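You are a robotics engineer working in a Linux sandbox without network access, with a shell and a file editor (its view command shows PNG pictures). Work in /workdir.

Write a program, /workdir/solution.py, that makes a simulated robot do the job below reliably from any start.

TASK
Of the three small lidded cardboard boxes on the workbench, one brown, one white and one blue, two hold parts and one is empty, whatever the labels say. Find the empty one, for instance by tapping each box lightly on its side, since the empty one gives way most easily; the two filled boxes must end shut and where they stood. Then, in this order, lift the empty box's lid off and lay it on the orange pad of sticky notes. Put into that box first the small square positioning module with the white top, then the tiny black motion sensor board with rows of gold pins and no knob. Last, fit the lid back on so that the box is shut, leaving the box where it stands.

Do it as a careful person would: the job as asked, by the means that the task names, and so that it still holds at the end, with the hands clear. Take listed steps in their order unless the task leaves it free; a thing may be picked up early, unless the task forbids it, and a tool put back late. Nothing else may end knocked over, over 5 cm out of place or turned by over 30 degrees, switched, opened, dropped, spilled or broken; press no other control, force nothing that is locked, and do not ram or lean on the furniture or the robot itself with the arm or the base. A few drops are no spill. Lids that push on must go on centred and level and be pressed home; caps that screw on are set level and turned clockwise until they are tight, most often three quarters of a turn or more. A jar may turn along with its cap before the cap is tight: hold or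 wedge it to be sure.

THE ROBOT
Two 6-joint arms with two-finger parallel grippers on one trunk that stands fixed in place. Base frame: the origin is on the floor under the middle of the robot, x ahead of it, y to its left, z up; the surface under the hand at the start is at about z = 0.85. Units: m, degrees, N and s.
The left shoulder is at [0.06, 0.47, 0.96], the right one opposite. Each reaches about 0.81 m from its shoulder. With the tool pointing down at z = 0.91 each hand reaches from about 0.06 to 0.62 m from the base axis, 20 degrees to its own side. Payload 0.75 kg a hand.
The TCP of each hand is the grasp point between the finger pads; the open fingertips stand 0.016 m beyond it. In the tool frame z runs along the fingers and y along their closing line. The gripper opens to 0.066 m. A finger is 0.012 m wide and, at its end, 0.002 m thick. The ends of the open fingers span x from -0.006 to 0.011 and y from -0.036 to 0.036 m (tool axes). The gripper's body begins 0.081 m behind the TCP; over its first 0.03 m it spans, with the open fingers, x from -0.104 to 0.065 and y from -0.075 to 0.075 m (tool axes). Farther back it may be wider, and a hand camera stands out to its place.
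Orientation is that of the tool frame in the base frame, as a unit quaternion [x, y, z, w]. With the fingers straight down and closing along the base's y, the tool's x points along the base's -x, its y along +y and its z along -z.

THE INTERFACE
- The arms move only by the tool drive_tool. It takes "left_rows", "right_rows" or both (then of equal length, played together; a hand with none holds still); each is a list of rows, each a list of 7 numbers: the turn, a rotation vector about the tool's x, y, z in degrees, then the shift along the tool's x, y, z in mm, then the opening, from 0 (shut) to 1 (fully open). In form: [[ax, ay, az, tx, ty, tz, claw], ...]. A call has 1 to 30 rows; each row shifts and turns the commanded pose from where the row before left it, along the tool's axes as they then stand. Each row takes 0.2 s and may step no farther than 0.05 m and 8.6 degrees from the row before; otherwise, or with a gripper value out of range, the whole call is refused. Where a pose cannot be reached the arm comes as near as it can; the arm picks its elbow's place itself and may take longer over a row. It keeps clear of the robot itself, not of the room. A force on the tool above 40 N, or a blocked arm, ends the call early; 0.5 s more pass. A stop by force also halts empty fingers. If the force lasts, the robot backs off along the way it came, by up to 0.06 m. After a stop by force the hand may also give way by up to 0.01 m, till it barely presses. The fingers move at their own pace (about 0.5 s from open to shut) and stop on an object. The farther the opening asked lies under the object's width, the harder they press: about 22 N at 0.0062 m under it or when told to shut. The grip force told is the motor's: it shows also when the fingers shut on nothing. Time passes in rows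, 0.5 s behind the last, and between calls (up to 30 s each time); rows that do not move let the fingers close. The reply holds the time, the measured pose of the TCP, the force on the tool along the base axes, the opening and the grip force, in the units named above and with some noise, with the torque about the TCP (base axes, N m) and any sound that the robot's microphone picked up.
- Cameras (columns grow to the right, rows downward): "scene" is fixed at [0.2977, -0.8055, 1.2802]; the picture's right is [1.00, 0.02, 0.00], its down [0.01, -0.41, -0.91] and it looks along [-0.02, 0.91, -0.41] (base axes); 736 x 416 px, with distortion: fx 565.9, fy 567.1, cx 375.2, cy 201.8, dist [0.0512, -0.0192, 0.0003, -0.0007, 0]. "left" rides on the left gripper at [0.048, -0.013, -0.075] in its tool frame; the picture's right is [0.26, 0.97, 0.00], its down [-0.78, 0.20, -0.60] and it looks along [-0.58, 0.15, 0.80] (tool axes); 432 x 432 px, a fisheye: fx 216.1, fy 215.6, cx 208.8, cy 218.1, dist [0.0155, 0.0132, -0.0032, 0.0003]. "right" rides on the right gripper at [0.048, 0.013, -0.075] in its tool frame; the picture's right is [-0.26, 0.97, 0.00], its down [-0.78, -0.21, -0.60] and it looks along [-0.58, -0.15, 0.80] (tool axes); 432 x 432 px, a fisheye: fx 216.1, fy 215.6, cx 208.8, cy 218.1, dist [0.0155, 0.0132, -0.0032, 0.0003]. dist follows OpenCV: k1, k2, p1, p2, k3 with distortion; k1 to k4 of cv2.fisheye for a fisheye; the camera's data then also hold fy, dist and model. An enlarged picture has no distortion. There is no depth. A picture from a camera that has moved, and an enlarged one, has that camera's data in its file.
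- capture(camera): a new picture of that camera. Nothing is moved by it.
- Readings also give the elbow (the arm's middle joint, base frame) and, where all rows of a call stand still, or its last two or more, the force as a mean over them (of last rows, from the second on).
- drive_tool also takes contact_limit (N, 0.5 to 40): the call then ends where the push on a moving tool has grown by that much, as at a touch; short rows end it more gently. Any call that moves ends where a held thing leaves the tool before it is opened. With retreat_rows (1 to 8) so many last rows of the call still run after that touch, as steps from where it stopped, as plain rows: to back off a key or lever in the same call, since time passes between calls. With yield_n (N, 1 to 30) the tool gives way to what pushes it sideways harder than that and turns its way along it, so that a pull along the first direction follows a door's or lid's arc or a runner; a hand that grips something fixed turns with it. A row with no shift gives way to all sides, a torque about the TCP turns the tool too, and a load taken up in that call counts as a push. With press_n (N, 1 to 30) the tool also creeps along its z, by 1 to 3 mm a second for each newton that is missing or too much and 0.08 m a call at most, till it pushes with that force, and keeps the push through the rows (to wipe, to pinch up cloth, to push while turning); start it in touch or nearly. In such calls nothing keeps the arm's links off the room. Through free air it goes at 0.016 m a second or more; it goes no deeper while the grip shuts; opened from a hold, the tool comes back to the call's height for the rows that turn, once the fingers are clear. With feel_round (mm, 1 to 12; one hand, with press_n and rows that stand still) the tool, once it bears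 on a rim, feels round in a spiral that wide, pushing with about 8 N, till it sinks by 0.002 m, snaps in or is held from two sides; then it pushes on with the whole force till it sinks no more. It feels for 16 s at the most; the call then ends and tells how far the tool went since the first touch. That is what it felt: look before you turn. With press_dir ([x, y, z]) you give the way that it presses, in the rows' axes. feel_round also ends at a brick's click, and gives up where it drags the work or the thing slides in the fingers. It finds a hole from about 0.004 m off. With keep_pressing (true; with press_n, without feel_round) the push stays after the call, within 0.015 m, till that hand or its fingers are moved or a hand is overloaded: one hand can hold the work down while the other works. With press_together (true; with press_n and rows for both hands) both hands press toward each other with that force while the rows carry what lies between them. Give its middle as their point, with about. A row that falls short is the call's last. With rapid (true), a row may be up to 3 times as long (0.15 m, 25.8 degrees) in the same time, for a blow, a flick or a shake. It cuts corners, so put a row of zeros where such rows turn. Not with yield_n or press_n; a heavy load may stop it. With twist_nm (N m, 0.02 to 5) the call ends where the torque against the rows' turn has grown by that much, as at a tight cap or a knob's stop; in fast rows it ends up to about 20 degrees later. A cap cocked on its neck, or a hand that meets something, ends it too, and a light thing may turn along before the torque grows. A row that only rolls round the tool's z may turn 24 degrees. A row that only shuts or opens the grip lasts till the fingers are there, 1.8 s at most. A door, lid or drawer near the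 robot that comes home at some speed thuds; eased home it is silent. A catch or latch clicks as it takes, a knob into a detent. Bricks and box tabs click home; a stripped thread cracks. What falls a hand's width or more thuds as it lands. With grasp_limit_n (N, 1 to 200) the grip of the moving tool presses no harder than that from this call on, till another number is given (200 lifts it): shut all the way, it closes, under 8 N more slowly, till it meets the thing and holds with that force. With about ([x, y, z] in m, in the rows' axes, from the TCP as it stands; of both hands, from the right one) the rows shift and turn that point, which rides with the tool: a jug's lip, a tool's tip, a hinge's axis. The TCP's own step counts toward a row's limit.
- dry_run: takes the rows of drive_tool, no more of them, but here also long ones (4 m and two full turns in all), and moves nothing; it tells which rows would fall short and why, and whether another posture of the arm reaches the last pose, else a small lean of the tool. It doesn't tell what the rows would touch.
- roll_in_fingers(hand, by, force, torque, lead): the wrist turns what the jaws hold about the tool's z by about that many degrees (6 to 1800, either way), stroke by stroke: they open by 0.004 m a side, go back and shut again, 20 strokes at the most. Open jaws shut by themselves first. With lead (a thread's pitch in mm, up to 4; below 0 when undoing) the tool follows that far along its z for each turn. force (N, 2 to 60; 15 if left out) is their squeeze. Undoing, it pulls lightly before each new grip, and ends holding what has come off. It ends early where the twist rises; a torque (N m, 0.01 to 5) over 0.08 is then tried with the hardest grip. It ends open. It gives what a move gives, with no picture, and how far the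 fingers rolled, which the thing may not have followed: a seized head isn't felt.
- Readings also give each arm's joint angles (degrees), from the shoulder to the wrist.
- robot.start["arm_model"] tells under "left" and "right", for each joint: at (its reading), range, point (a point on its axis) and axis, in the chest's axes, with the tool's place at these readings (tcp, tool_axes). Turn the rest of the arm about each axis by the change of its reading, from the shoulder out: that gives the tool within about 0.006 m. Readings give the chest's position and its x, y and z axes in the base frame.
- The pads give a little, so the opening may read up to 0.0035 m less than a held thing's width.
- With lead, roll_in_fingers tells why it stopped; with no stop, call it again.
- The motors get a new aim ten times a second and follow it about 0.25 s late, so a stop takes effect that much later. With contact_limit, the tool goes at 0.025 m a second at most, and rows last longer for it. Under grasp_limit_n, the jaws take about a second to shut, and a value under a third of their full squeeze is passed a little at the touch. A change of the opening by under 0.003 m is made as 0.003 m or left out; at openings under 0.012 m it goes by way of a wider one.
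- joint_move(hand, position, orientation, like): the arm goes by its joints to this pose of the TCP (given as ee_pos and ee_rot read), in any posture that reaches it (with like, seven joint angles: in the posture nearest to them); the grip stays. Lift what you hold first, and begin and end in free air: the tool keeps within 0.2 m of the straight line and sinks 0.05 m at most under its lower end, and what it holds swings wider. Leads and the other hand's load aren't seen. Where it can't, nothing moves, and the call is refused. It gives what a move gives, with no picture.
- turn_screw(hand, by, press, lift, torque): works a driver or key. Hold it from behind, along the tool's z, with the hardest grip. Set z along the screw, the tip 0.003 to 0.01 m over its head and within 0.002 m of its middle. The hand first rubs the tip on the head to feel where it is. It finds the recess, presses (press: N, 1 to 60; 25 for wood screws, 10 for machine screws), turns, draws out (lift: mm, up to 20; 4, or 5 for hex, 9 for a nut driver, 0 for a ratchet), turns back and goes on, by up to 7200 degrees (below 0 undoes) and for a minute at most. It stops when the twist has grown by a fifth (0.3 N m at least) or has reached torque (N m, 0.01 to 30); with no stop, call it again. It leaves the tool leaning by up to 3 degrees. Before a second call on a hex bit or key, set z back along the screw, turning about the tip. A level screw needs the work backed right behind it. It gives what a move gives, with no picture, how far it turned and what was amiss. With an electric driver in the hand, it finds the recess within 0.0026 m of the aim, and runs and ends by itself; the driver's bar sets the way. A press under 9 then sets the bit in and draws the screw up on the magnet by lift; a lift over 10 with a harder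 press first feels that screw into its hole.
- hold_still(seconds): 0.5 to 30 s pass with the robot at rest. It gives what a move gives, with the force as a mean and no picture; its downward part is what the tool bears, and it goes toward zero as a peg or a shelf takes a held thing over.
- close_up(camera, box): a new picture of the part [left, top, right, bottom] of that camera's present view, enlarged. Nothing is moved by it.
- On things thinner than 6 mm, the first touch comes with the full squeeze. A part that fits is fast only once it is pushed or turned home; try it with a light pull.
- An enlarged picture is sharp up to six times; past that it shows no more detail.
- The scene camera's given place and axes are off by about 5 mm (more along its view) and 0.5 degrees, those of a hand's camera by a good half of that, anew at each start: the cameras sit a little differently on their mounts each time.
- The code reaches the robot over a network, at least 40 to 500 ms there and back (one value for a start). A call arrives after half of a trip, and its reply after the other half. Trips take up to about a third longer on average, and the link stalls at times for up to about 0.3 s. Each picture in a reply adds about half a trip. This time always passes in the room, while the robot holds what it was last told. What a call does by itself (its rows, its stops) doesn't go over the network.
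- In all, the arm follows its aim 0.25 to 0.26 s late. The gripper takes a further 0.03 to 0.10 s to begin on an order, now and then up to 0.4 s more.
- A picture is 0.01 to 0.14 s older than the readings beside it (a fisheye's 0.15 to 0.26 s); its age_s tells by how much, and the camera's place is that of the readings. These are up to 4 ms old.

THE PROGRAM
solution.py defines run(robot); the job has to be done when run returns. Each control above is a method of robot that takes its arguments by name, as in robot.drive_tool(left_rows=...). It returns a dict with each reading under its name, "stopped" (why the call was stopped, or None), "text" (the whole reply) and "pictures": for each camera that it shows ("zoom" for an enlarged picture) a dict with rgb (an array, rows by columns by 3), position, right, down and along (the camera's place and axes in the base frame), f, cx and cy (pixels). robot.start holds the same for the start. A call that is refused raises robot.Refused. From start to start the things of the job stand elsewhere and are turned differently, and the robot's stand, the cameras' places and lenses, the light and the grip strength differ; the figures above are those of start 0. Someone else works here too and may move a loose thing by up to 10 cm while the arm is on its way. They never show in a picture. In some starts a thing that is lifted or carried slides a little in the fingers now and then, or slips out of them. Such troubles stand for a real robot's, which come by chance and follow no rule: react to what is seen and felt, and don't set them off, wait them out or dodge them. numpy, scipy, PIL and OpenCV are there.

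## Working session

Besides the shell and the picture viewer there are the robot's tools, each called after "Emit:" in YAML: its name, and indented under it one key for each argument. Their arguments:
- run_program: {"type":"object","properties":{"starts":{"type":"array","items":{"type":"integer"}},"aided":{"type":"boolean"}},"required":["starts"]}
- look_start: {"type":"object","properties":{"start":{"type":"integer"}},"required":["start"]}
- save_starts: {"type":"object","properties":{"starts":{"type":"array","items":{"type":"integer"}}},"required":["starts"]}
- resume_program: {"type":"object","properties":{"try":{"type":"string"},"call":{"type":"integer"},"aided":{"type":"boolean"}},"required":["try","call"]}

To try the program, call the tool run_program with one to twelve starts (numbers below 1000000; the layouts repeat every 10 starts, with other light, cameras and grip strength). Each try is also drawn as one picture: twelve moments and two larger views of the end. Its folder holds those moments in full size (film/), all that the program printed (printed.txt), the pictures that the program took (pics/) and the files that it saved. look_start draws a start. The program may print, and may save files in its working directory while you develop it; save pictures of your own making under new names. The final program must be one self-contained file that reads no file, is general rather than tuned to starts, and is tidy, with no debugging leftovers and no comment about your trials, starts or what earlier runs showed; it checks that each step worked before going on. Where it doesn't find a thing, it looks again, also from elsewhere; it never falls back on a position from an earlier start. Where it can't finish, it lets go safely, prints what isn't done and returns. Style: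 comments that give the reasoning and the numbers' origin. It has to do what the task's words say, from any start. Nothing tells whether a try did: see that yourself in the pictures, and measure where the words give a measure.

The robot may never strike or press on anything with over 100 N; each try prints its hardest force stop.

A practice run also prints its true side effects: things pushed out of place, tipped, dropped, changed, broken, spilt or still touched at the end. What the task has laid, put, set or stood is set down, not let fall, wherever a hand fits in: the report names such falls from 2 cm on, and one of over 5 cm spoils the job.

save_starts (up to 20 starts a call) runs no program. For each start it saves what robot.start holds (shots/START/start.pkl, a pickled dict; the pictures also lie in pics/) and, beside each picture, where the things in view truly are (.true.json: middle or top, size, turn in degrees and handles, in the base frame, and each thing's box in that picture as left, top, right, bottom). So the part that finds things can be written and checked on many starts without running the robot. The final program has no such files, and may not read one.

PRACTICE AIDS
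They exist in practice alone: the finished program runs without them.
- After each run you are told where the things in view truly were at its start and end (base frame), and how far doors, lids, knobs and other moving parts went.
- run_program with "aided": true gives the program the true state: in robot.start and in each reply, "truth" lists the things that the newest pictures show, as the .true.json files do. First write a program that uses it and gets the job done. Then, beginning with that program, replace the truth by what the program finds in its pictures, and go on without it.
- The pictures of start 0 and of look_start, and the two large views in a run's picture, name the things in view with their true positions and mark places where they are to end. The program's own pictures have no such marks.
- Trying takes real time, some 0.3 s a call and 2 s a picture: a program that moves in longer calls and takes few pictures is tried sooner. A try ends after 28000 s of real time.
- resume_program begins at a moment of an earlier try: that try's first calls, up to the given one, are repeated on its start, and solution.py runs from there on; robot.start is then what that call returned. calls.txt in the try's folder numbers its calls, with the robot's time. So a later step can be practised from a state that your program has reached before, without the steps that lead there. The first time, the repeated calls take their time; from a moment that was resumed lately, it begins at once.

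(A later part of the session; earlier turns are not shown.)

```bash
cd /workdir/dev && ls && wc -l p*.py && cat p0_dev.py p1_geometry.py p2_vision.py
```

```text
L.sh
__pycache__
a1.py
a2.py
a3.py
a4.py
a5.py
a6.py
build.sh
core.py
e_ctl.py
e_drop.py
e_fit.py
e_fit2.py
e_peek.py
ed.py
ex.py
ex2.py
j.py
j2.py
j3.py
j4.py
j5.py
j6.py
lay.py
lib.py
lib_old.py
m1.png
m2.png
mont.py
p0_dev.py
p1_geometry.py
p2_vision.py
p3_arm.old
p3_arm.py
p3_arm.trim
p4_find.py
p5_job.py
show.py
t1.py
t10.py
t11.py
t12.py
t13.py
t14.py
t15.py
t16.py
t17.py
t18.py
t2.py
t3.py
t4.py
t5.py
t6.py
t7.py
t8.py
t9.py
v.py
x.py
   23 p0_dev.py
  126 p1_geometry.py
  178 p2_vision.py
  267 p3_arm.py
  278 p4_find.py
  468 p5_job.py
 1340 total
import os, pickle, time as _time
import numpy as np
np.set_printoptions(precision=1, suppress=True, linewidth=200)
_LOG = []
def _fmt(a):
    if type(a).__name__ == 'Pose': return f'<{a.p*1000} yaw {np.degrees(a.yaw):.1f} tilt {np.degrees(a.R[:2,2])}>'
    if isinstance(a, (float, np.floating)): return f'{a:.2f}'
    return str(a)
def log(*a):
    if 'runs' not in os.getcwd():
        if os.environ.get('LOG'): print(*map(_fmt, a))
        return
    if not _LOG: _LOG.append(open('log.txt', 'w'))
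    print(*map(_fmt, a), file=_LOG[0], flush=True)
_KEPT = [0]
def keep(name, v, **k):
    if 'runs' not in os.getcwd(): return
    _KEPT[0] += 1
    d = dict(v.__dict__); d['rgb'] = v.rgb.astype(np.uint8)
    pack = lambda x: ('Pose', x.p, x.R) if type(x).__name__ == 'Pose' else x
    os.makedirs('views', exist_ok=True)
    pickle.dump(({a: pack(b) for a, b in d.items()}, {a: pack(b) for a, b in k.items()}), open(f'views/{_KEPT[0]:03d}_{name.replace(" ", "_")}.pk', 'wb'))
    log('  view', _KEPT[0], name)
from itertools import product

import cv2
import numpy as np
from scipy.ndimage import gaussian_filter1d, map_coordinates
from scipy.optimize import least_squares
from scipy.spatial.transform import Rotation

MM = 0.001
DEG = np.pi / 180
UP = np.array([0.0, 0.0, 1.0])

# The things of the job: length, width and height. A thing's pose is that of the middle of its top.
BENCH = 0.85
BOX = np.array([70, 44, 21.5]) * MM
LID = np.array([74, 48, 8]) * MM
LABEL = np.array([54, 30, 0]) * MM
PAD = np.array([76, 76, 10]) * MM
MODULE = np.array([22, 22, 6]) * MM
MODULE_TOP = np.array([17.6, 17.6, 0]) * MM
SENSOR = np.array([23.5, 18, 13]) * MM
CARD = 1.5 * MM                     # thickness of the boxes' walls and floors
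SHUT_TOP = BENCH + BOX[2] + CARD    # top of a lid that is fully on

CARRY = SHUT_TOP + 22 * MM          # of the fingertips: a load clears the boxes, and has not far to fall
LOOK = 28 * MM                      # how far over a grasp the hand takes its last look
HOVER = 14 * MM                     # and where it lines up, with the fingertips still over the thing
RELEASE = 4.5 * MM                  # how much the fingers open inside the box; 3 mm is the least they do


class Trouble(Exception):
    """A step did not work out; the message says what was seen or felt."""


# ---------------------------------------------------------------- geometry

def turn(vector):
    return Rotation.from_rotvec(vector).as_matrix()


def turn_vector(matrix):
    return Rotation.from_matrix(matrix).as_rotvec()


def unit(v):
    return v / np.linalg.norm(v, axis=-1, keepdims=True)


def apart(a, b):
    """Level distance between two points."""
    return np.hypot(a[0] - b[0], a[1] - b[1])


class Pose:
    """A place p and axes R. Calling it maps points from these axes to the outer ones."""

    def __init__(self, p=(0, 0, 0), R=np.eye(3)):
        self.p, self.R = np.array(p, float), np.array(R, float)

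    def __call__(self, points):
        return np.asarray(points) @ self.R.T + self.p

    def __matmul__(self, other):
        return Pose(self(other.p), self.R @ other.R)

    def inverse(self):
        return Pose(-self.R.T @ self.p, self.R.T)

    def moved(self, twist):
        """Shifted by twist[:3] and turned on the spot by the rotation vector twist[3:]."""
        return Pose(self.p + twist[:3], turn(twist[3:]) @ self.R)

    def to(self, other):
        """The twist that moves this pose to the other."""
        return np.r_[other.p - self.p, turn_vector(other.R @ self.R.T)]

    def raised(self, height):
        return Pose(self.p + UP * height, self.R)

    def level_with(self, z):
        return self.raised(z - self.p[2])

    def spun(self, angle):
        return Pose(self.p, self.R @ turn(UP * angle))

    def spun_toward(self, other, period=np.pi):
        """Of the poses that look alike on a symmetric thing, the one turned most like the other."""
        return self.spun(np.round((self.inverse() @ other).yaw / period) * period)

    @property
    def yaw(self):
        return np.arctan2(self.R[1, 0], self.R[0, 0])

    @property
    def tilt(self):
        return np.arccos(min(1.0, abs(self.R[2, 2])))


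def flat(point, yaw, z=None):
    return Pose((point[0], point[1], point[2] if z is None else z), turn(UP * yaw))


def hand(point, heading, lean=0.0):
    """Fingers down at a point, the tool's x (the camera's side) toward the heading, and the
    wrist leaning that way about the closing line."""
    return Pose(point, turn(UP * heading) @ turn([0, lean, 0]) @ np.diag([1, -1, -1]))


def corners(size, z=0.0):
    return np.array([[1, 1, 0], [-1, 1, 0], [-1, -1, 0], [1, -1, 0]]) * size / 2 + UP * z


def block(size):
    return np.r_[corners(size), corners(size, -size[2])]


def footprint(pose, size):
    """Points all over the bench under a thing."""
    grid = np.stack(np.meshgrid(*[np.linspace(-0.5, 0.5, 7)] * 2, 0), -1).reshape(-1, 3)
    return flat(pose.p, pose.yaw, BENCH)(grid * size)


def sides(size, z=0.0):
    return np.stack([corners(size, z), np.roll(corners(size, z), -1, 0)], 1)


# ---------------------------------------------------------------- measuring in pictures

class View:
    """A picture with the pose of its camera."""

    def __init__(self, picture, pose):
        self.rgb = picture["rgb"].astype(np.float32)
        self.pose = pose
        self.f = np.array([picture["f"], picture.get("fy", picture["f"])])
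        self.c = np.array([picture["cx"], picture["cy"]])
        self.dist = np.array(picture["dist"]) if picture.get("model") == "fisheye" else None
        self.hidden = np.zeros(self.rgb.shape[:2], np.uint8)
        if self.dist is not None:       # a fisheye's picture is black from about 1.1 rad off its axis
            self.hidden = cv2.circle(self.hidden + 1, self.c.astype(int).tolist(), int(1.1 * self.f[0]), 0, -1)

    def project(self, points):
        q = (np.asarray(points) - self.pose.p) @ self.pose.R
        if self.dist is None:
            return q[..., :2] / np.maximum(q[..., 2:], MM) * self.f + self.c
        r = np.hypot(q[..., :1], q[..., 1:2]) + 1e-12
        angle = np.arctan2(r, q[..., 2:])
        return q[..., :2] / r * angle * np.polyval(np.r_[self.dist[::-1], 1], angle ** 2) * self.f + self.c

    def pixel_size(self, point):
        """What a pixel covers across the line of sight. A flat picture is stretched toward its edges."""
        sight = point - self.pose.p
        stretch = max(0.2, unit(sight) @ self.pose.R[:, 2]) ** -1.5 if self.dist is None else 1
        return np.linalg.norm(sight) / self.f[0] / stretch

    def sample(self, uv, image=None):
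        image = self.rgb if image is None else image
        grid = uv.reshape(-1, uv.shape[-2], 2).astype(np.float32)
        values = cv2.remap(image, grid, None, cv2.INTER_LINEAR, borderMode=cv2.BORDER_REPLICATE)
        return values.reshape(uv.shape[:-1] + image.shape[2:])

    def hide(self, points):
        """Marks the outline of a convex body, a finger or what it holds, as not to be looked at."""
        hull = cv2.convexHull(np.clip(self.project(points), -9999, 9999).astype(np.int32))
        cv2.fillConvexPoly(self.hidden, hull, 1)
        cv2.polylines(self.hidden, [hull], True, 1, 7)

    def shows(self, uv):
        inside = (uv > 2).all(-1) & (uv < np.array(self.hidden.shape[::-1]) - 3).all(-1)
        index = np.where(inside[..., None], uv, 0).round().astype(int)
        return inside & (self.hidden[index[..., 1], index[..., 0]] == 0)


class Plan:
    """A view redrawn as seen squarely from above the x-y plane of a pose, columns along its x."""

    def __init__(self, view, pose, half, pitch):
        across, down = (np.arange(-n, n + 1) * pitch for n in np.round(np.ones(2) * half / pitch))
        self.local = np.stack(np.meshgrid(across, down), -1)
        self.points = pose.p + self.local @ pose.R[:, :2].T
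        uv = view.project(self.points)
        blur = max(0.1, 0.4 * pitch / view.pixel_size(pose.p))    # so that no detail falls between samples
        self.rgb, self.shown = view.sample(uv, cv2.GaussianBlur(view.rgb, (0, 0), blur)), view.shows(uv)


def onto_height(eye, point, height):
    """Where the line of sight through a point is at a given height."""
    return eye + (point - eye) * (height - eye[2]) / (point[2] - eye[2])


def peaks(score, spacing, count):
    """The highest places of a map, at least `spacing` pixels apart, as (value, (row, column))."""
    score = np.array(score, np.float32)
    for _ in range(count):
        _, value, _, (column, row) = cv2.minMaxLoc(score)
        yield value, (row, column)
        cv2.circle(score, (column, row), int(spacing), 0, -1)


def find_rectangles(view, centre, radius, size, pitch, slope=(0, 0, 0), count=1):
    """The best places for a rectangle within a radius of a point and at its height, as (score from
    0 to 1, pose). The slope is a rotation vector in the rectangle's axes.

    A side scores by how steadily the colour steps across it, however faint the step, since brown
    card and orange paper differ little from the wood. All four sides have to score, which the
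    wood's grain, running one way only, does not."""
    length, width = size[:2] / pitch
    found = []
    for yaw in np.arange(0, 360 if any(slope) else 90 if length == width else 180, 5) * DEG:
        plane = flat(centre, yaw) @ Pose(R=turn(slope))
        plan = Plan(view, plane, radius + size[:2] / 2 + 3 * pitch, pitch)
        rgb, shown = cv2.GaussianBlur(plan.rgb, (0, 0), 0.8), cv2.erode(plan.shown.astype(np.float32), np.ones((5, 5)))
        score = np.linalg.norm(plan.local, axis=2) < radius
        for axis, across, along in ((1, length, width), (0, width, length)):
            step = np.gradient(rgb, axis=axis)
            # Steps well over the picture's grain, some 3 grey levels, all count alike.
            step *= (shown / (np.linalg.norm(step, axis=2) + 3))[..., None]
            line = np.roll((int(0.45 * along) * 2 + 1, 1), axis).tolist()
            side = np.linalg.norm(cv2.blur(step, line), axis=2) / np.maximum(cv2.blur(shown, line), 0.5)
            score = score * np.roll(side, round(across / 2), axis) * np.roll(side, -round(across / 2), axis)
        found += [(value ** 0.25, Pose(onto_height(view.pose.p, plan.points[index], centre[2]), plane.R))
                  for value, index in peaks(score, width, count)]
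    best = []
    for score, pose in sorted(found, key=lambda entry: -entry[0]):
        if all(apart(pose.p, other.p) > size[1] for _, other in best):
            best.append((score, pose))
    return best[:count]


def trace_edges(view, edges, reach, pixel):
    """Looks for parallel edges within reach of where they are expected, all shifted alike so that
    none is taken for its neighbour. Returns points on them, for each the normal of the plane through
    the camera in which it was found, and the strength of the step there (0 where none was found)."""
    count, along = 24, edges[:, 1:] - edges[:, :1]
    points = edges[:, :1] + along * np.linspace(0.07, 0.93, count)[:, None]
    across = unit(np.cross(along, points - view.pose.p))
    shown = view.shows(view.project(points))

    # The colour's slope across the edges, in steps of half a pixel.
    half = max(3, int(np.ceil(2 * reach / pixel)))
    steps = np.arange(-half - 8, half + 9) * pixel / 2
    line = points[:, :, None] + across[:, :, None] * steps[:, None]
    profile = sum(view.sample(view.project(line + k * pixel * unit(along)[:, None])) for k in (-1.2, 0, 1.2)) / 3
    slope = 2 * gaussian_filter1d(profile, 1.8, axis=2, order=1)
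    slope *= (view.shows(view.project(line)) & shown[..., None])[..., None]

    # The straight line along which the colour steps most, with a slight liking for the nearer.
    ends = np.arange(-half, half + 1, 1 + half // 12)
    first, last = (grid.ravel() for grid in np.meshgrid(ends, ends))
    index = np.rint(np.linspace(first, last, count, axis=1)).astype(int) + half + 8
    step = slope[:, np.arange(count), index].sum(2) / np.maximum(shown.sum(1), 6)[:, None, None]
    best = (np.sqrt(np.linalg.norm(step, axis=2)).sum(0) * (1 - 0.08 * (first ** 2 + last ** 2) / half ** 2)).argmax()

    # At each point, the peak of that same step, from a parabola through three samples.
    nearby = slope[:, np.arange(count)[:, None], index[best][:, None] + np.arange(-4, 5)]
    response = np.einsum("epsc,ec->eps", nearby, unit(step[:, best] + 1e-6))
    peak = response[..., 1:-1].argmax(2) + 1
    a, b, c = (np.take_along_axis(response, peak[..., None] + k, 2)[..., 0] for k in (-1, 0, 1))
    offset = steps[index[best]] + (peak - 4 + np.clip((a - c) / (2 * (a - 2 * b + c) - 1e-6), -1, 1)) * pixel / 2
    normal = unit(np.cross(along, points + across * offset[..., None] - view.pose.p))
    return points[shown], normal[shown], np.where((b > 1.5) & (b >= a) & (b >= c), b, 0)[shown]


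def fit_outline(views, outline, pose, doubt=(10 * MM, 6 * DEG), reach=3 * MM):
    """Fits a body's edges to views from one place, starting from a pose that is right to about `reach`.

    outline(eye, pixel size, last stage) gives the edges that show, in groups of parallel ones; doubt
    tells how far the pose may be off in place and in angle. Returns the pose and the share of the
    edges that was found within a pixel of it."""
    start, doubt, eye = pose, np.repeat(doubt, 3), views[0].pose.p
    pixel = np.mean([view.pixel_size(pose.p) for view in views])
    for reach in (reach, reach, 0.4 * reach, 0, 0):
        groups = outline(pose.inverse()(eye), pixel, not reach)
        groups = groups if reach else [[edge] for group in groups for edge in group]
        traced = [trace_edges(view, pose(np.array(group)), reach, pixel) for view in views for group in groups]
        points, normal, strength = (np.concatenate(part) for part in zip(*traced))
        if (strength > 0).sum() < 20:
            return pose, 0.0
        points, normal = pose.inverse()(points), normal / pixel
        for spread in (8, 4, 2, 1, 0.7, 0.5, 0.5):      # in pixels; points far beyond it hardly count
            error = ((pose(points) - eye) * normal).sum(1)
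            slopes = np.c_[normal, np.cross(pose(points) - pose.p, normal)].T
            weighted = slopes * np.minimum(strength / 8, 1) / (1 + (error / spread) ** 2)
            pose = pose.moved(-np.linalg.solve(weighted @ slopes.T + np.diag(doubt ** -2),
                                               weighted @ error + start.to(pose) / doubt ** 2))
    return pose, float(((abs(error) < 1) & (strength > 0)).mean())


OUTWARD = np.array([[0, 1, 0], [-1, 0, 0], [0, -1, 0], [1, 0, 0]])     # of the four sides()


def block_outline(size, inner=None):
    """The edges of a block's top, and of a rectangle on it. The foot of a side face, blurred by its
    shadow, serves only to tell the top edge from it; under three pixels apart the two merge."""
    def outline(eye, pixel, last):
        groups = []
        for k, (top, foot) in enumerate(zip(sides(size), sides(size, -size[2]))):
            height = size[2] * OUTWARD[k] @ unit(eye - top.mean(0)) / pixel
            group = [(top + foot) / 2] if 0 < height < 3 else [top] if height <= 0 or last else [top, foot]
            groups.append(group + ([] if inner is None else [sides(inner)[k]]))
        return groups
    return outline
```

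```bash
cd /workdir/dev && cat p3_arm.py p4_find.py
```

```text
# ---------------------------------------------------------------- the arms

FULL_OPENING = 66 * MM
PINCH = np.array([2.8, 0, 16]) * MM     # midway between the ends of the fingertips, in the tool frame
WRIST = np.array([0, 0, -0.2])          # where the wrist's axes meet, from the arm's model
REACH = 0.58                            # of the wrist from the shoulder; at 0.606 the elbow is straight
MOUNT = Pose(np.array([48.2, 12.8, -74.8]) * MM,        # the right camera; the left one is its mirror image
             np.array([[-0.2560, 0.9667, 0.0], [-0.7759, -0.2056, -0.5964], [-0.5766, -0.1525, 0.8027]]).T)


def finger(width, side, length):
    """Corners of a finger from the pinch: four at its 10 by 2 mm end, four `length` behind them."""
    end = np.array([[5, -0.1, 0], [-4.9, -0.1, 0], [-4.9, 2, 0], [5, 2, 0]]) * MM + [0, width / 2, 0]
    taper = np.array([[0.203, 0.096, -1], [-0.351, 0.096, -1], [-0.351, 0.426, -1], [0.203, 0.426, -1]])
    return np.r_[end, end + taper * length] * [1, side, 1]


def fingers(width):
    """Points along the edges of both fingers, up to over a box's height."""
    return np.concatenate([finger(width, side, length * MM) for side in (-1, 1) for length in range(5, 31, 5)])


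class Arm:
    """One arm with its camera. All its poses are those of the pinch, in a frame that is kept level
    and at the right height by what the camera sees, since the readings are degrees off."""

    JOINTS = [0, 1, 3, 4, 5, 6]         # the readings' third joint does not exist on this arm

    def __init__(self, robot, side):
        self.robot, self.side, self.sign = robot, side, 1 if side == "left" else -1
        model, chest = robot.start["arm_model"][side], np.array(robot.start["chest position"])
        self.model_angles = np.radians(model["at"])[self.JOINTS]
        self.model_points = np.array(model["point"])[self.JOINTS] + chest
        self.model_axes = unit(np.array(model["axis"])[self.JOINTS])
        self.model_tcp = np.array(model["tcp"]) + chest
        self.shoulder = self.model_points[1]
        mirror = np.diag([1, -self.sign, 1])
        self.mount = Pose(mirror @ MOUNT.p, Rotation.from_matrix(mirror @ MOUNT.R * [-self.sign, 1, 1]).as_matrix())
        self.camera = Pose(-PINCH) @ self.mount
        self.lens = robot.start["pictures"][side]
        self.level, self.roll, self.rise = np.eye(3), 0.0, 0.0
        self.learnt = np.zeros((2, 6))
        self.opening, self.load, self.ready = 1.0, None, False
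        self.take(robot.start)
        self.aim, self.home = None, hand([0.28, 0.45 * self.sign, 1.07], np.pi)

    def take(self, reply):
        self.reply = reply
        self.read = Pose(reply[self.side + "_ee_pos"], Rotation.from_quat(reply[self.side + "_ee_rot"]).as_matrix())
        self.joints = np.radians(reply[self.side + "_joint angles"])[self.JOINTS]
        self.width = reply[self.side + "_grip_width"]

    def plane(self, point):
        """Axes that turn with the first joint, as do the errors of the joints after it."""
        return turn(UP * np.arctan2(*(point - self.shoulder)[1::-1]))

    def corrected(self, read):
        plane = self.plane(read.p)
        return Pose(read.p + UP * self.rise, plane @ self.level @ plane.T @ read.R).spun(self.roll) @ Pose(PINCH)

    def as_read(self, pose):
        tool = (pose @ Pose(-PINCH)).spun(-self.roll)
        plane = self.plane(tool.p)
        return Pose(tool.p - UP * self.rise, plane @ self.level.T @ plane.T @ tool.R)

    @property
    def pose(self):
        return self.corrected(self.read)

    # -- reach

    def stretch(self, read):
        return np.linalg.norm(read(WRIST) - self.shoulder)

    def angles(self, read):
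        """The tool's swing from upright (in the axes of its heading), that heading and the last
        joint's roll. The heading counts on from 'away from the shoulder', which the roll cannot pass."""
        axis = np.cross(read.R[:, 2], UP)
        swing = axis / np.sinc(np.arcsin(min(1.0, np.linalg.norm(axis))) / np.pi)
        away = np.arctan2(*(read(WRIST) - self.shoulder)[1::-1])
        roll = (Pose(R=turn(-swing) @ read.R).yaw - away) % (2 * np.pi) - np.pi
        heading = away + np.pi + roll
        return swing @ turn(UP * heading), heading, roll

    def reaches(self, *poses, spare=0.0):
        return all(0.2 + spare < self.stretch(read) < REACH - spare and abs(self.angles(read)[2]) < 160 * DEG
                   for read in map(self.as_read, poses))

    def leaning(self, pose, spare=0.0):
        """The pose, tipped toward the shoulder as far as needed to be in reach."""
        axis = unit(np.cross(UP, self.shoulder - pose.p))
        for angle in np.arange(0, 41, 2) * DEG:
            tipped = pose.moved(np.r_[0, 0, 0, axis * angle])
            if self.stretch(self.as_read(tipped)) < REACH - spare:
                break
        return tipped

    # -- moving

    def jacobian(self, joints):
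        chain, points, axes = Pose(), [], []
        for point, axis, angle in zip(self.model_points, self.model_axes, joints - self.model_angles):
            points.append(chain(point))
            axes.append(chain.R @ axis)
            chain = chain @ Pose(point, turn(axis * angle)) @ Pose(-point)
        return np.c_[np.cross(axes, chain(self.model_tcp) - points), axes].T

    def lag(self, read):
        """How far each joint trails its command: by its sag under the arm's weight, and by its friction
        in the way it turns. Both grow as the arm stretches out; what is typical is refined on the way."""
        out = apart(read(WRIST), self.shoulder) - 0.45
        return self.learnt + DEG * np.array([[0, -1.27 - 3.1 * out, -0.3, 0, 0, 0],
                                             [0.16, 1.05 + 1.3 * out, 0.36, 0.22, 0.07, 0.17]])

    def between(self, first, last, step):
        """Readings on the straight way, each at most `step` and 7 degrees on from the one before."""
        (swing, heading, _), (last_swing, last_heading, _) = self.angles(first), self.angles(last)
        angle = np.linalg.norm(last_swing - swing) + abs(last_heading - heading)
        count = int(max(1, np.ceil(np.linalg.norm(last.p - first.p) / step), np.ceil(angle / (7 * DEG))))
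        stages = (np.linspace(a, b, count + 1)[1:] for a, b in ((first.p, last.p), (swing, last_swing), (heading, last_heading)))
        return [Pose(p, turn(UP * h) @ turn(s) @ hand(p, 0).R) for p, s, h in zip(*stages)]

    def send(self, aims, **options):
        """Drives through commanded poses, a row for each. Returns why it was stopped, if it was."""
        for k in range(0, len(aims), 30):
            rows = []
            for aim in aims[k:k + 30]:
                step = self.aim.inverse() @ aim
                rows.append(np.r_[turn_vector(step.R) / DEG, step.p / MM, self.opening].tolist())
                self.aim = aim
            self.take(self.robot.drive_tool(**{self.side + "_rows": rows}, **options))
            if self.reply["stopped"]:
                self.aim = self.read
                raise Trouble(f"the {self.side} arm was stopped: {self.reply['stopped']}")

    def go_home(self):
        """Goes to the place at the robot's side where it is out of the way. Unlike the rows, this
        names the commanded pose outright, so that it is known exactly from then on."""
        self.aim = self.home
        self.take(self.robot.joint_move(hand=self.side, position=self.aim.p.tolist(), like=self.reply[self.side + "_joint angles"],
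                                        orientation=Rotation.from_matrix(self.aim.R).as_quat().tolist()))

    def move(self, *targets, step=25 * MM, touching=False):
        """Moves through the targets on straight lines.

        A joint's lag is up to a centimetre at the tool. So each joint's command leads by its lag,
        and is eased back to the middle of its friction at the end, lest the joint creep on."""
        way = [self.read]
        for target in targets:
            way += self.between(way[-1], self.as_read(target), step)
        way[1:-1] = [self.as_read(self.leaning(self.corrected(read), -15 * MM)) for read in way[1:-1]]
        joints, run, aims = self.joints, np.zeros(6), [self.aim]
        for here, there in zip(way, way[1:]):
            change = np.linalg.solve(self.jacobian(joints), here.to(there))
            joints = joints + change
            run = np.where(run * change > 0, run, 0) + change       # since the joint last turned back
            turning = np.sign(run) * (abs(run) > np.array([0.02, 0.03, 0.03, 0.15, 0.15, 0.2]) * DEG)   # 0.3 mm at the tool
            sag, friction = self.lag(there)
            for goal in (here, there) if here is way[0] else (there,):
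                aims += self.between(aims[-1], goal.moved(self.jacobian(joints) @ (sag + turning * friction)), 0.045)
        pushed = aims[-1]
        self.send(aims[1:] + [pushed] * 5 + self.between(pushed, way[-1].moved(self.jacobian(joints) @ sag), 0.045))
        log("  miss", self.read.to(way[-1])[:3] / MM, int(touching))
        if not touching:
            trailing = np.linalg.solve(self.jacobian(self.joints), self.read.to(pushed))
            surprise = np.clip(trailing - sag - turning * friction, -0.5 * DEG, 0.5 * DEG)
            self.learnt = np.clip(self.learnt + surprise * [0.3 * abs(turning), 0.2 * turning], -0.5 * DEG, 0.5 * DEG)
        return self.read.to(way[-1])

    def settle(self, target, tolerance=1.2 * MM):
        """Moves to the target and corrects what is left, as long as that is over the tolerance."""
        for tries_left in range(5)[::-1]:
            miss = self.move(target, step=10 * MM)
            off = max(np.hypot(*miss[:2]), abs(miss[2]))
            if off < tolerance and np.linalg.norm(miss[3:]) < 1.5 * DEG:
                return
            if off > tolerance + (3 + 1.5 * tries_left) * MM:       # more than friction: something is in the way
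                raise Trouble(f"the {self.side} hand stays {off / MM:.0f} mm off its aim")

    def grip(self, width, force=200):
        """Sets the fingers, and waits till they are at rest: under a force limit they close slowly."""
        self.opening = min(1.0, width / FULL_OPENING)
        for _ in range(5):
            before = self.width
            self.send([self.aim] * 3, grasp_limit_n=force)
            if abs(self.width - before) < MM or abs(self.width - width) < MM:
                break

    # -- seeing

    def view(self, picture):
        view = View(picture, self.pose @ self.camera)
        view.read = self.read
        for side in (-1, 1):
            view.hide(self.pose(finger(self.width, side, 0.05)))
        if self.load is not None:
            view.hide(self.pose(self.load))
        return view

    def wide_view(self):
        return self.view(self.robot.capture(camera=self.side)["pictures"][self.side])

    def close_view(self, points, margin):
        """An enlarged picture that holds the points with a margin. The enlargement covers the
        asked box after undistortion, so that box is solved for."""
        q = (self.pose @ self.camera).inverse()(points)
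        depth = np.maximum(q[:, 2:], 0.02)
        wanted = np.r_[((q[:, :2] - margin) / depth).min(0), ((q[:, :2] + margin) / depth).max(0)]
        lens = View(self.lens, Pose())
        matrix = np.r_[np.c_[np.diag(lens.f), lens.c], [[0, 0, 1]]]

        def window(box):
            border = np.stack(np.meshgrid(np.linspace(box[0], box[2], 3), np.linspace(box[1], box[3], 3)), -1)
            rays = cv2.fisheye.undistortPoints(border.reshape(-1, 1, 2), matrix, lens.dist)[:, 0]
            return np.r_[rays.min(0), rays.max(0)]

        middle = lens.project(np.r_[(wanted[:2] + wanted[2:]) / 2, 1])
        box = least_squares(lambda b: window(b) - wanted, np.r_[middle - 10, middle + 10]).x
        limit = np.array(lens.hidden.shape[::-1])
        low = np.clip(np.rint(box[:2]), 0, limit - 8)
        box = [int(b) for b in np.r_[low, np.clip(np.rint(box[2:]), low + 8, limit)]]
        return self.view(self.robot.close_up(camera=self.side, box=box)["pictures"]["zoom"])

    def calibrate_camera(self):
        """Finds where the camera sits on the hand, to millimetres unknown, from how it sees the
        ends of the open fingers against the bright bench. Returns whether it did."""
        views, edges, rays = [], [], []
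        shifts = np.stack(np.meshgrid(*[np.arange(-150, 151, 3)] * 2), -1).reshape(-1, 1, 2)
        for side in (-1, 1):
            view = self.close_view(self.pose(finger(self.width, side, 12 * MM)), 9 * MM)
            view.pose, view.hidden[:] = self.camera, 0
            outline = finger(self.width, side, 15 * MM)[[[7, 3], [0, 1], [1, 5]]]
            # First the shift in the picture that makes the outline dark inside and bright outside.
            uv = view.project(np.linspace(outline[:, 0], outline[:, 1], 22, axis=1)[:, 1:-1])
            outward = unit(np.gradient(uv, axis=1))[..., ::-1] * [-side, side]
            grey = np.log(cv2.GaussianBlur(view.rgb.mean(2), (0, 0), 2) + 20)
            outside, inside = (view.sample(shifts + (uv + k * outward).reshape(-1, 2), grey) for k in (6, -6))
            shift = shifts[np.minimum(outside - inside, 0.7).mean(1).argmax(), 0]
            tip = outline[1].mean(0)
            ray = view.pose.R @ unit(np.r_[(view.project(tip) + shift - view.c) / view.f, 1])
            views.append(view)
            edges.extend(outline[:, None])
            rays.append((np.eye(3) - np.outer(ray, ray), tip))
        # The camera is where the lines of sight to the two tips meet; the edges then refine that.
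        eye = np.linalg.solve(sum(across for across, _ in rays), sum(across @ tip for across, tip in rays))
        fingers, quality = fit_outline(views, lambda *_: edges, Pose(self.camera.p - eye), (5 * MM, 0.1 * DEG), 1.5 * MM)
        if quality < 0.7 or np.linalg.norm(fingers.p) > 15 * MM:
            return False
        self.camera = fingers.inverse() @ self.camera
        return True

    def set_level(self, top, height):
        """Corrects the frame by a face that is known to be level and at this height, as it was just
        fitted. Returns the face's pose in the corrected frame."""
        seen = self.pose.inverse() @ top
        self.level = turn(np.cross(top.R[:, 2], UP) @ self.plane(self.read.p)) @ self.level
        top = self.pose @ seen
        self.rise += height - top.p[2]
        return flat(top.p, top.yaw, height)

    def set_roll(self, top, top_before, hand_before):
        """Corrects the hand's roll by a level face that was just seen from two places: with a false
        roll, it seems to have moved across the line between them. Returns the face's pose."""
        seen = self.pose.inverse() @ top
        lever = ((top_before.p - hand_before.p) - (top.p - self.pose.p)) * [1, 1, 0]
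        self.roll += np.cross(lever, top_before.p - top.p)[2] / (lever @ lever)
        return self.set_level(self.pose @ seen, top.p[2])

# ---------------------------------------------------------------- the things
< truncated lines 270-272 >
...ectangle and outside another (in mm)."""
    plan = Plan(view, pose, np.array(outer) * MM / 2, 0.5 * MM)
    return plan.rgb[plan.shown & (abs(plan.local) >= np.array(inner) * MM / 2).any(-1)] + 1


def detail(plan):
    """Where a plan at half a millimetre a pixel shows edges sharper than those of shadows."""
    tone = np.log(cv2.GaussianBlur(plan.rgb, (0, 0), 1) + 20)
    return plan.shown & (np.linalg.norm(np.gradient(tone, axis=(0, 1)), axis=0).max(2) > 0.1)


def under(view, height):
    """The middle of the patch of bench that a wide view is searched in."""
    return flat(view.pose.p + 0.05 * view.pose.R[:, 2], 0, height).p


class Thing:
    """Something of the job, and where it was last seen."""

    period = np.pi      # it looks the same when turned by this much
    enough = 0.82       # the share of its edges that has to be found; a chance fit finds three sides at most

    def __init__(self, name, rest=None):
        self.name = name
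        self.rest = rest        # the height of its top, while it is known to lie level there
        self.pose, self.lost = None, True

    def place(self, pose):
        self.pose, self.lost = pose.spun_toward(self.pose or pose, self.period), False

    def guesses(self, view):
        """Points in a wide view that are worth a closer look. Clutter scores up to 0.8, the thing more."""
        heights = [self.rest] if self.rest else BENCH + self.size[2] + np.array([0, 8, 16]) * MM
        found = [entry for height in heights
                 for entry in find_rectangles(view, under(view, height), 0.2, self.size, 2 * MM, count=4)]
        log("  guesses", self.name, [round(score, 2) for score, _ in found])
        return [pose.p for score, pose in sorted(found, key=lambda entry: -entry[0]) if score > 0.65]

    def stances(self):
        """How much higher than expected it may lie, and at what slope. A search forgives about 4 mm."""
        return [(lift * MM, (0, 0, 0)) for lift in (0, -4, 4)]

    def starts(self, view, expected, radius):
        """Poses to fit from. Edges lie as little as a card's thickness apart and may be taken for
        each other, so what the search finds is also tried that far to each side."""
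        yield expected
        for lift, slope in self.stances():
            point = onto_height(view.pose.p, expected.p, expected.p[2] + lift)
            found = find_rectangles(view, point, radius, self.face, self.face[1] / 50, slope)[0][1]
            yield from (found @ Pose(CARD * way) for way in np.r_[[0 * UP], OUTWARD])

    def see(self, view, expected, radius, leniency=0.0):
        """Its pose, if a close view shows it within the radius of where it is expected."""
        pose, quality = None, self.enough - leniency
        for start in self.starts(view, expected, radius):
            trial, trial_quality = self.fit(view, start)
            log("    fit", self.name, trial, trial_quality)
            # The readings are up to 6 degrees and a centimetre off; a thing at rest cannot seem farther off.
            likely = not self.rest or (trial.tilt < 8 * DEG and abs(trial.p[2] - self.rest) < 16 * MM)
            if trial_quality > quality and likely and self.confirm(view, trial):
                pose, quality = trial, trial_quality
            if quality > 0.96:
                break
        self.quality = quality  #dev
        return pose

    def confirm(self, view, pose):
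        return True


class Pad(Thing):
    size, face, period, lid_rise, enough = PAD, PAD, np.pi / 2, LID[2], 0.88

    def fit(self, view, start):
        return fit_outline([view], block_outline(PAD), start)

    def confirm(self, view, pose):
        """Whether the face is plain and orange."""
        red, green, blue = np.median(colours(view, pose, (70, 70)), 0)
        return red > green > blue and red > 1.2 * blue and detail(Plan(view, pose, 35 * MM, 0.5 * MM)).mean() < 0.01


class Box(Thing):
    """An open box, known by its rim."""

    size, face, lid_rise = BOX, BOX - 2 * CARD, CARD

    def __init__(self, colour):
        super().__init__(colour + " box", BENCH + BOX[2])
        self.lid = Lid(colour, self)
        self.empty = None       # not known until it has been opened
        self.filling, self.taken_end = 0.0, 0

    def fit(self, view, start):
        return fit_outline([view], block_outline(BOX, self.face), start, reach=2 * MM)

    def lookout(self, arm, pose):
        """Where a hand that is turned like this pose has the box midway between its fingers and the
        picture's edge."""
        pose = Pose(self.pose.p, pose.R).level_with(CARRY + 5 * MM)
        for _ in range(3):      # the lean changes what is in view, and that the place and so the lean
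            leaning = arm.leaning(pose)
            eye = (leaning @ arm.camera).p
            # The picture ends 20 degrees ahead of the tool's z; a held part juts 12 mm out of the fingers.
            limits = eye + leaning.R @ [np.tan(20 * DEG), 0, 1], leaning(np.array([12, 0, 2]) * MM)
            pose.p += self.pose.p - np.mean([onto_height(eye, point, self.pose.p[2]) for point in limits], 0)
        return arm.leaning(pose)

    def contents(self, view):
        """The share of the floor that shows sharp detail, which bare card does not have, and the
        end of the box (1 or -1) where most of that is."""
        plan = Plan(view, self.pose.raised(CARD - BOX[2]), BOX[:2] / 2 - 2 * CARD, 0.5 * MM)
        eye = self.pose.inverse()(view.pose.p)
        at_rim = eye[:2] + (plan.local - eye[:2]) * eye[2] / (eye[2] + BOX[2] - CARD)
        seen = plan.shown & (abs(at_rim) < BOX[:2] / 2 - 2.5 * CARD).all(-1)
        if seen.mean() < 0.5:
            raise Trouble(f"too little of the {self.name}'s floor shows")
        sharp = seen & detail(plan)
        log("  contents", self.name, seen.mean(), f"{sharp.sum() / seen.sum():.3f}", plan.local[sharp, 0].sum())
        return sharp.sum() / seen.sum(), np.sign(plan.local[sharp, 0].sum())


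class Lid(Thing):
    size, face, width, squeeze, gap = LID, LID, LID[1], 6, 9 * MM       # 6 N holds it and does not dent card
    pinch, play = -6.5 * MM * UP, MM     # a box's wall that is caught with it adds 1.5 mm to the grip

    def __init__(self, colour, box):
        super().__init__(colour + " lid", SHUT_TOP)
        self.colour, self.box = colour, box

    def place(self, pose):
        super().place(pose)
        if self.rest == SHUT_TOP:
            self.box.place(self.pose.raised(-CARD))

    def stances(self):
        """A lid that slipped may lie on anything, or lean on a box by its end or by its side."""
        if self.rest or not self.lost:
            return super().stances()
        return ([(lift * MM, (0, 0, 0)) for lift in (0, -8, 8, -15, 15)] +
                [(lift * MM, np.array(slope) * DEG) for lift in (0, 8) for slope in ((0, 18, 0), (14, 0, 0), (28, 0, 0))])

    def fit(self, view, start):
        return fit_outline([view], block_outline(LID, None if self.colour == "white" else LABEL), start)

    def confirm(self, view, pose):
        """Whether it has a white label with a line of print, and card of this lid's colour. That is
        taken against the label, so the light's colour drops out: blue gives -0.8, brown 0.5."""
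        areas = ((24, 5),), ((50, 26), (99, 13)), ((69, 43), (58, 34))
        ink, paper, card = (colours(view, pose, *area) for area in areas)
        if min(len(ink), len(paper), len(card)) < 100:
            return False
        white = np.median(paper, 0)
        red, _, blue = np.log(np.median(card, 0) / white)
        colour = "blue" if red - blue < -0.3 else "brown" if red - blue > 0.25 else "white"
        return colour == self.colour and np.percentile(ink.mean(1), 5) < 0.8 * white.mean()

    def lookouts(self, arm, pose, target):
        """Where the hand can look at a lid's place from: so far to one side that a held lid does not
        hide it. The camera is off centre, so that is farther on the one side."""
        return [(pose @ Pose(np.array([-42, side * arm.sign, 0]) * MM)).level_with(max(pose.p[2] + 30 * MM, CARRY))
                for side in (60, -68)]

    def spots(self, arm, grip, target):
        """The hand's poses that put it on a box or the pad, each with its cost."""
        for spin in np.arange(0, 2 * np.pi, target.period):
            yield 0, target.pose.raised(target.lid_rise).spun(spin) @ grip.inverse()


class Part(Thing):
    squeeze, gap, play = 10, 7 * MM, 7 * MM

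    def guesses(self, view):
        """Points where something about 2 cm wide differs from its ground: first of all by being
        greyer than the wood; with less weight by being brighter or darker, as on a mat or a lid."""
        pitch = 1.5 * MM
        plan = Plan(view, flat(under(view, BENCH + 6 * MM), 0), 0.2, pitch)
        tone = np.log(plan.rgb + 20)
        orange, bright = tone[..., 0] - tone[..., 2], tone.mean(2)
        disc = cv2.getStructuringElement(cv2.MORPH_ELLIPSE, (23, 23))     # 35 mm: just too wide for a part
        odd = sum(weight * np.minimum(cv2.morphologyEx(image, kind, disc), 0.35) for weight, image, kind in (
            (1, orange, cv2.MORPH_BLACKHAT), (0.3, bright, cv2.MORPH_TOPHAT), (0.3, bright, cv2.MORPH_BLACKHAT)))
        # Along every line through a blob it stands out; along an edge or a strip it does not.
        odd, reach = cv2.GaussianBlur(odd * plan.shown, (0, 0), 4 * MM / pitch), 20 * MM / pitch
        shifts = np.round([[reach * np.cos(a), reach * np.sin(a)] for a in np.arange(8) * np.pi / 8]).astype(int)
        score = odd - np.max([(np.roll(odd, s, (0, 1)) + np.roll(odd, -s, (0, 1))) / 2 for s in shifts], 0)
        score *= np.linalg.norm(plan.local, axis=2) < 0.2
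        return [plan.points[index] for value, index in peaks(score, 25 * MM / pitch, 5) if value > 0.04]

    def lookouts(self, arm, pose, target):
        return [pose.level_with(CARRY + 5 * MM) if target is self else target.lookout(arm, pose)]

    def spots(self, arm, grip, box):
        """The hand's poses that hold it just over the floor at a free end of the box, as near to
        that end as the fingers allow. Tilt, nearness to the middle and a tight fit add to the cost."""
        inside, wall = box.pose.inverse(), BOX / 2 - CARD
        for spin in np.arange(4) * np.pi / 2:
            upright = box.pose.raised(self.size[2] + CARD - BOX[2]).spun(spin) @ grip.inverse()
            pose = arm.leaning(upright, 25 * MM)
            body = inside((pose @ grip)(block(self.size + [8 * MM, 8 * MM, 0])))      # with a berth for errors
            lift = CARD - BOX[2] + self.drop - body[:, 2].min()
            ends, backs = np.concatenate([inside(pose(finger(self.width + RELEASE, side, 0.05))).reshape(2, 4, 3)
                                          for side in (-1, 1)], 1) + UP * lift
            all_in = np.r_[body, ends, ends - (backs - ends) * ends[:, 2:] / (backs - ends)[:, 2:]]     # up to the rim
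            low, high = all_in.min(0), all_in.max(0)
            room = wall[1] - (high[1] - low[1]) / 2
            for end in {-1, 1} - {box.taken_end}:
                shift = np.array([end * (wall[0] - 1.5 * MM) - (high if end > 0 else low)[0], -(low[1] + high[1]) / 2, lift])
                outward = end * (body[:, 0].mean() + shift[0])
                cost = np.linalg.norm(upright.to(pose)[3:]) / DEG - outward / MM + 10 * max(0, 2.5 - room / MM)
                if room > 0:
                    yield cost, Pose(pose.p + box.pose.R @ shift, pose.R)


class Module(Part):
    """A white square with a dark rim, on a slightly larger board."""

    size, face, width, period, drop = MODULE, MODULE_TOP, MODULE[1], np.pi / 2, 1.5 * MM
    pinch = -4.5 * MM * UP

    def fit(self, view, start):
        pose, quality = fit_outline([view], block_outline(MODULE_TOP), start, (20 * MM, 3 * DEG), 1.2 * MM)
        return flat(pose.p, pose.yaw), quality      # so small a face tells its tilt only to some degrees

    def confirm(self, view, pose):
        top, rim = colours(view, pose, (15, 15), (9, 9)), colours(view, pose, (19, 19), (18.2, 18.2))
        if min(len(top), len(rim)) >= 20: log("    module rim", np.median(rim) / np.percentile(top.mean(1), 5))
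        return min(len(top), len(rim)) >= 20 and np.median(rim) < 0.65 * np.percentile(top.mean(1), 5)


class Sensor(Part):
    """A black board that slopes up onto its pins, known by the pattern of gold on it."""

    size, width, period, drop = SENSOR, SENSOR[1], 2 * np.pi, 3 * MM
    pinch = np.array([0.5, 0, -8.5]) * MM
    BOARD = Pose(np.array([-2.4, 0, -6]) * MM, turn([0, -33 * DEG, 0]))     # its middle and slope

    # The middles and sizes of the gold pads in mm: five along either side, and four patches.
    PADS = [(side * x, -side * 7.7, 2.1, 2.5) for side in (-1, 1) for x in (8.4, 5.9, 3.35, 0.8, -7.4)]
    PADS += [(7.8, -3.3, 3.3, 2.8), (9.5, 3.55, 1.7, 2.7), (-4.4, 3.05, 2.8, 1.7), (2.4, -2.9, 3.0, 1.2)]

    enough = 0.75

    def __init__(self, name):
        super().__init__(name)
        x, y = np.meshgrid(np.arange(-100, 101) / 10, np.arange(-80, 81) / 10)
        pads = sum((abs(x - a) < length / 2) & (abs(y - b) < width / 2) for a, b, length, width in self.PADS)
        self.pattern = cv2.GaussianBlur(pads.astype(np.float32), (0, 0), 5)[::5, ::5]
        self.points = np.dstack([x, y, 0 * x])[::5, ::5].reshape(-1, 3) * MM

    def starts(self, view, expected, radius):
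        """Correlates the pattern with the picture's green less blue, which only gold has much of."""
        found, point = [], expected.p + UP * self.BOARD.p[2]
        for yaw in np.arange(0, 360, 8) * DEG:
            plane = flat(point, yaw) @ Pose(R=self.BOARD.R)
            plan = Plan(view, plane, radius + np.array([13, 11]) * MM, 0.5 * MM)
            gold = cv2.GaussianBlur(plan.rgb[..., 1] - plan.rgb[..., 2], (0, 0), 1)
            _, score, _, (column, row) = cv2.minMaxLoc(cv2.matchTemplate(gold, self.pattern, cv2.TM_CCOEFF_NORMED))
            middle = plan.points[row + len(self.pattern) // 2, column + len(self.pattern.T) // 2]
            found.append((score, Pose(onto_height(view.pose.p, middle, point[2]), plane.R)))
        return [pose for _, pose in sorted(found, key=lambda entry: -entry[0])[:3]]

    def fit(self, view, start):
        gold = cv2.GaussianBlur(view.rgb[..., 1] - view.rgb[..., 2], (0, 0), 0.4 * MM / view.pixel_size(start.p))
        wanted = unit(self.pattern.ravel() - self.pattern.mean())

        def misfit(twist):
            u, v = view.project(start.moved(twist)(self.points)).T
            seen = map_coordinates(gold, [v, u], output=float, order=1, mode="nearest")
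            return np.r_[unit(seen - seen.mean() + 1e-6) - wanted, 0.3 * twist[3:5]]

        result = least_squares(misfit, np.zeros(6), x_scale=np.repeat([MM, 3 * DEG], 3), max_nfev=30)
        board = start.moved(result.x)
        return flat(board.p, board.yaw) @ Pose(-self.BOARD.p), 1 - result.cost      # the correlation, as both are unit vectors
```

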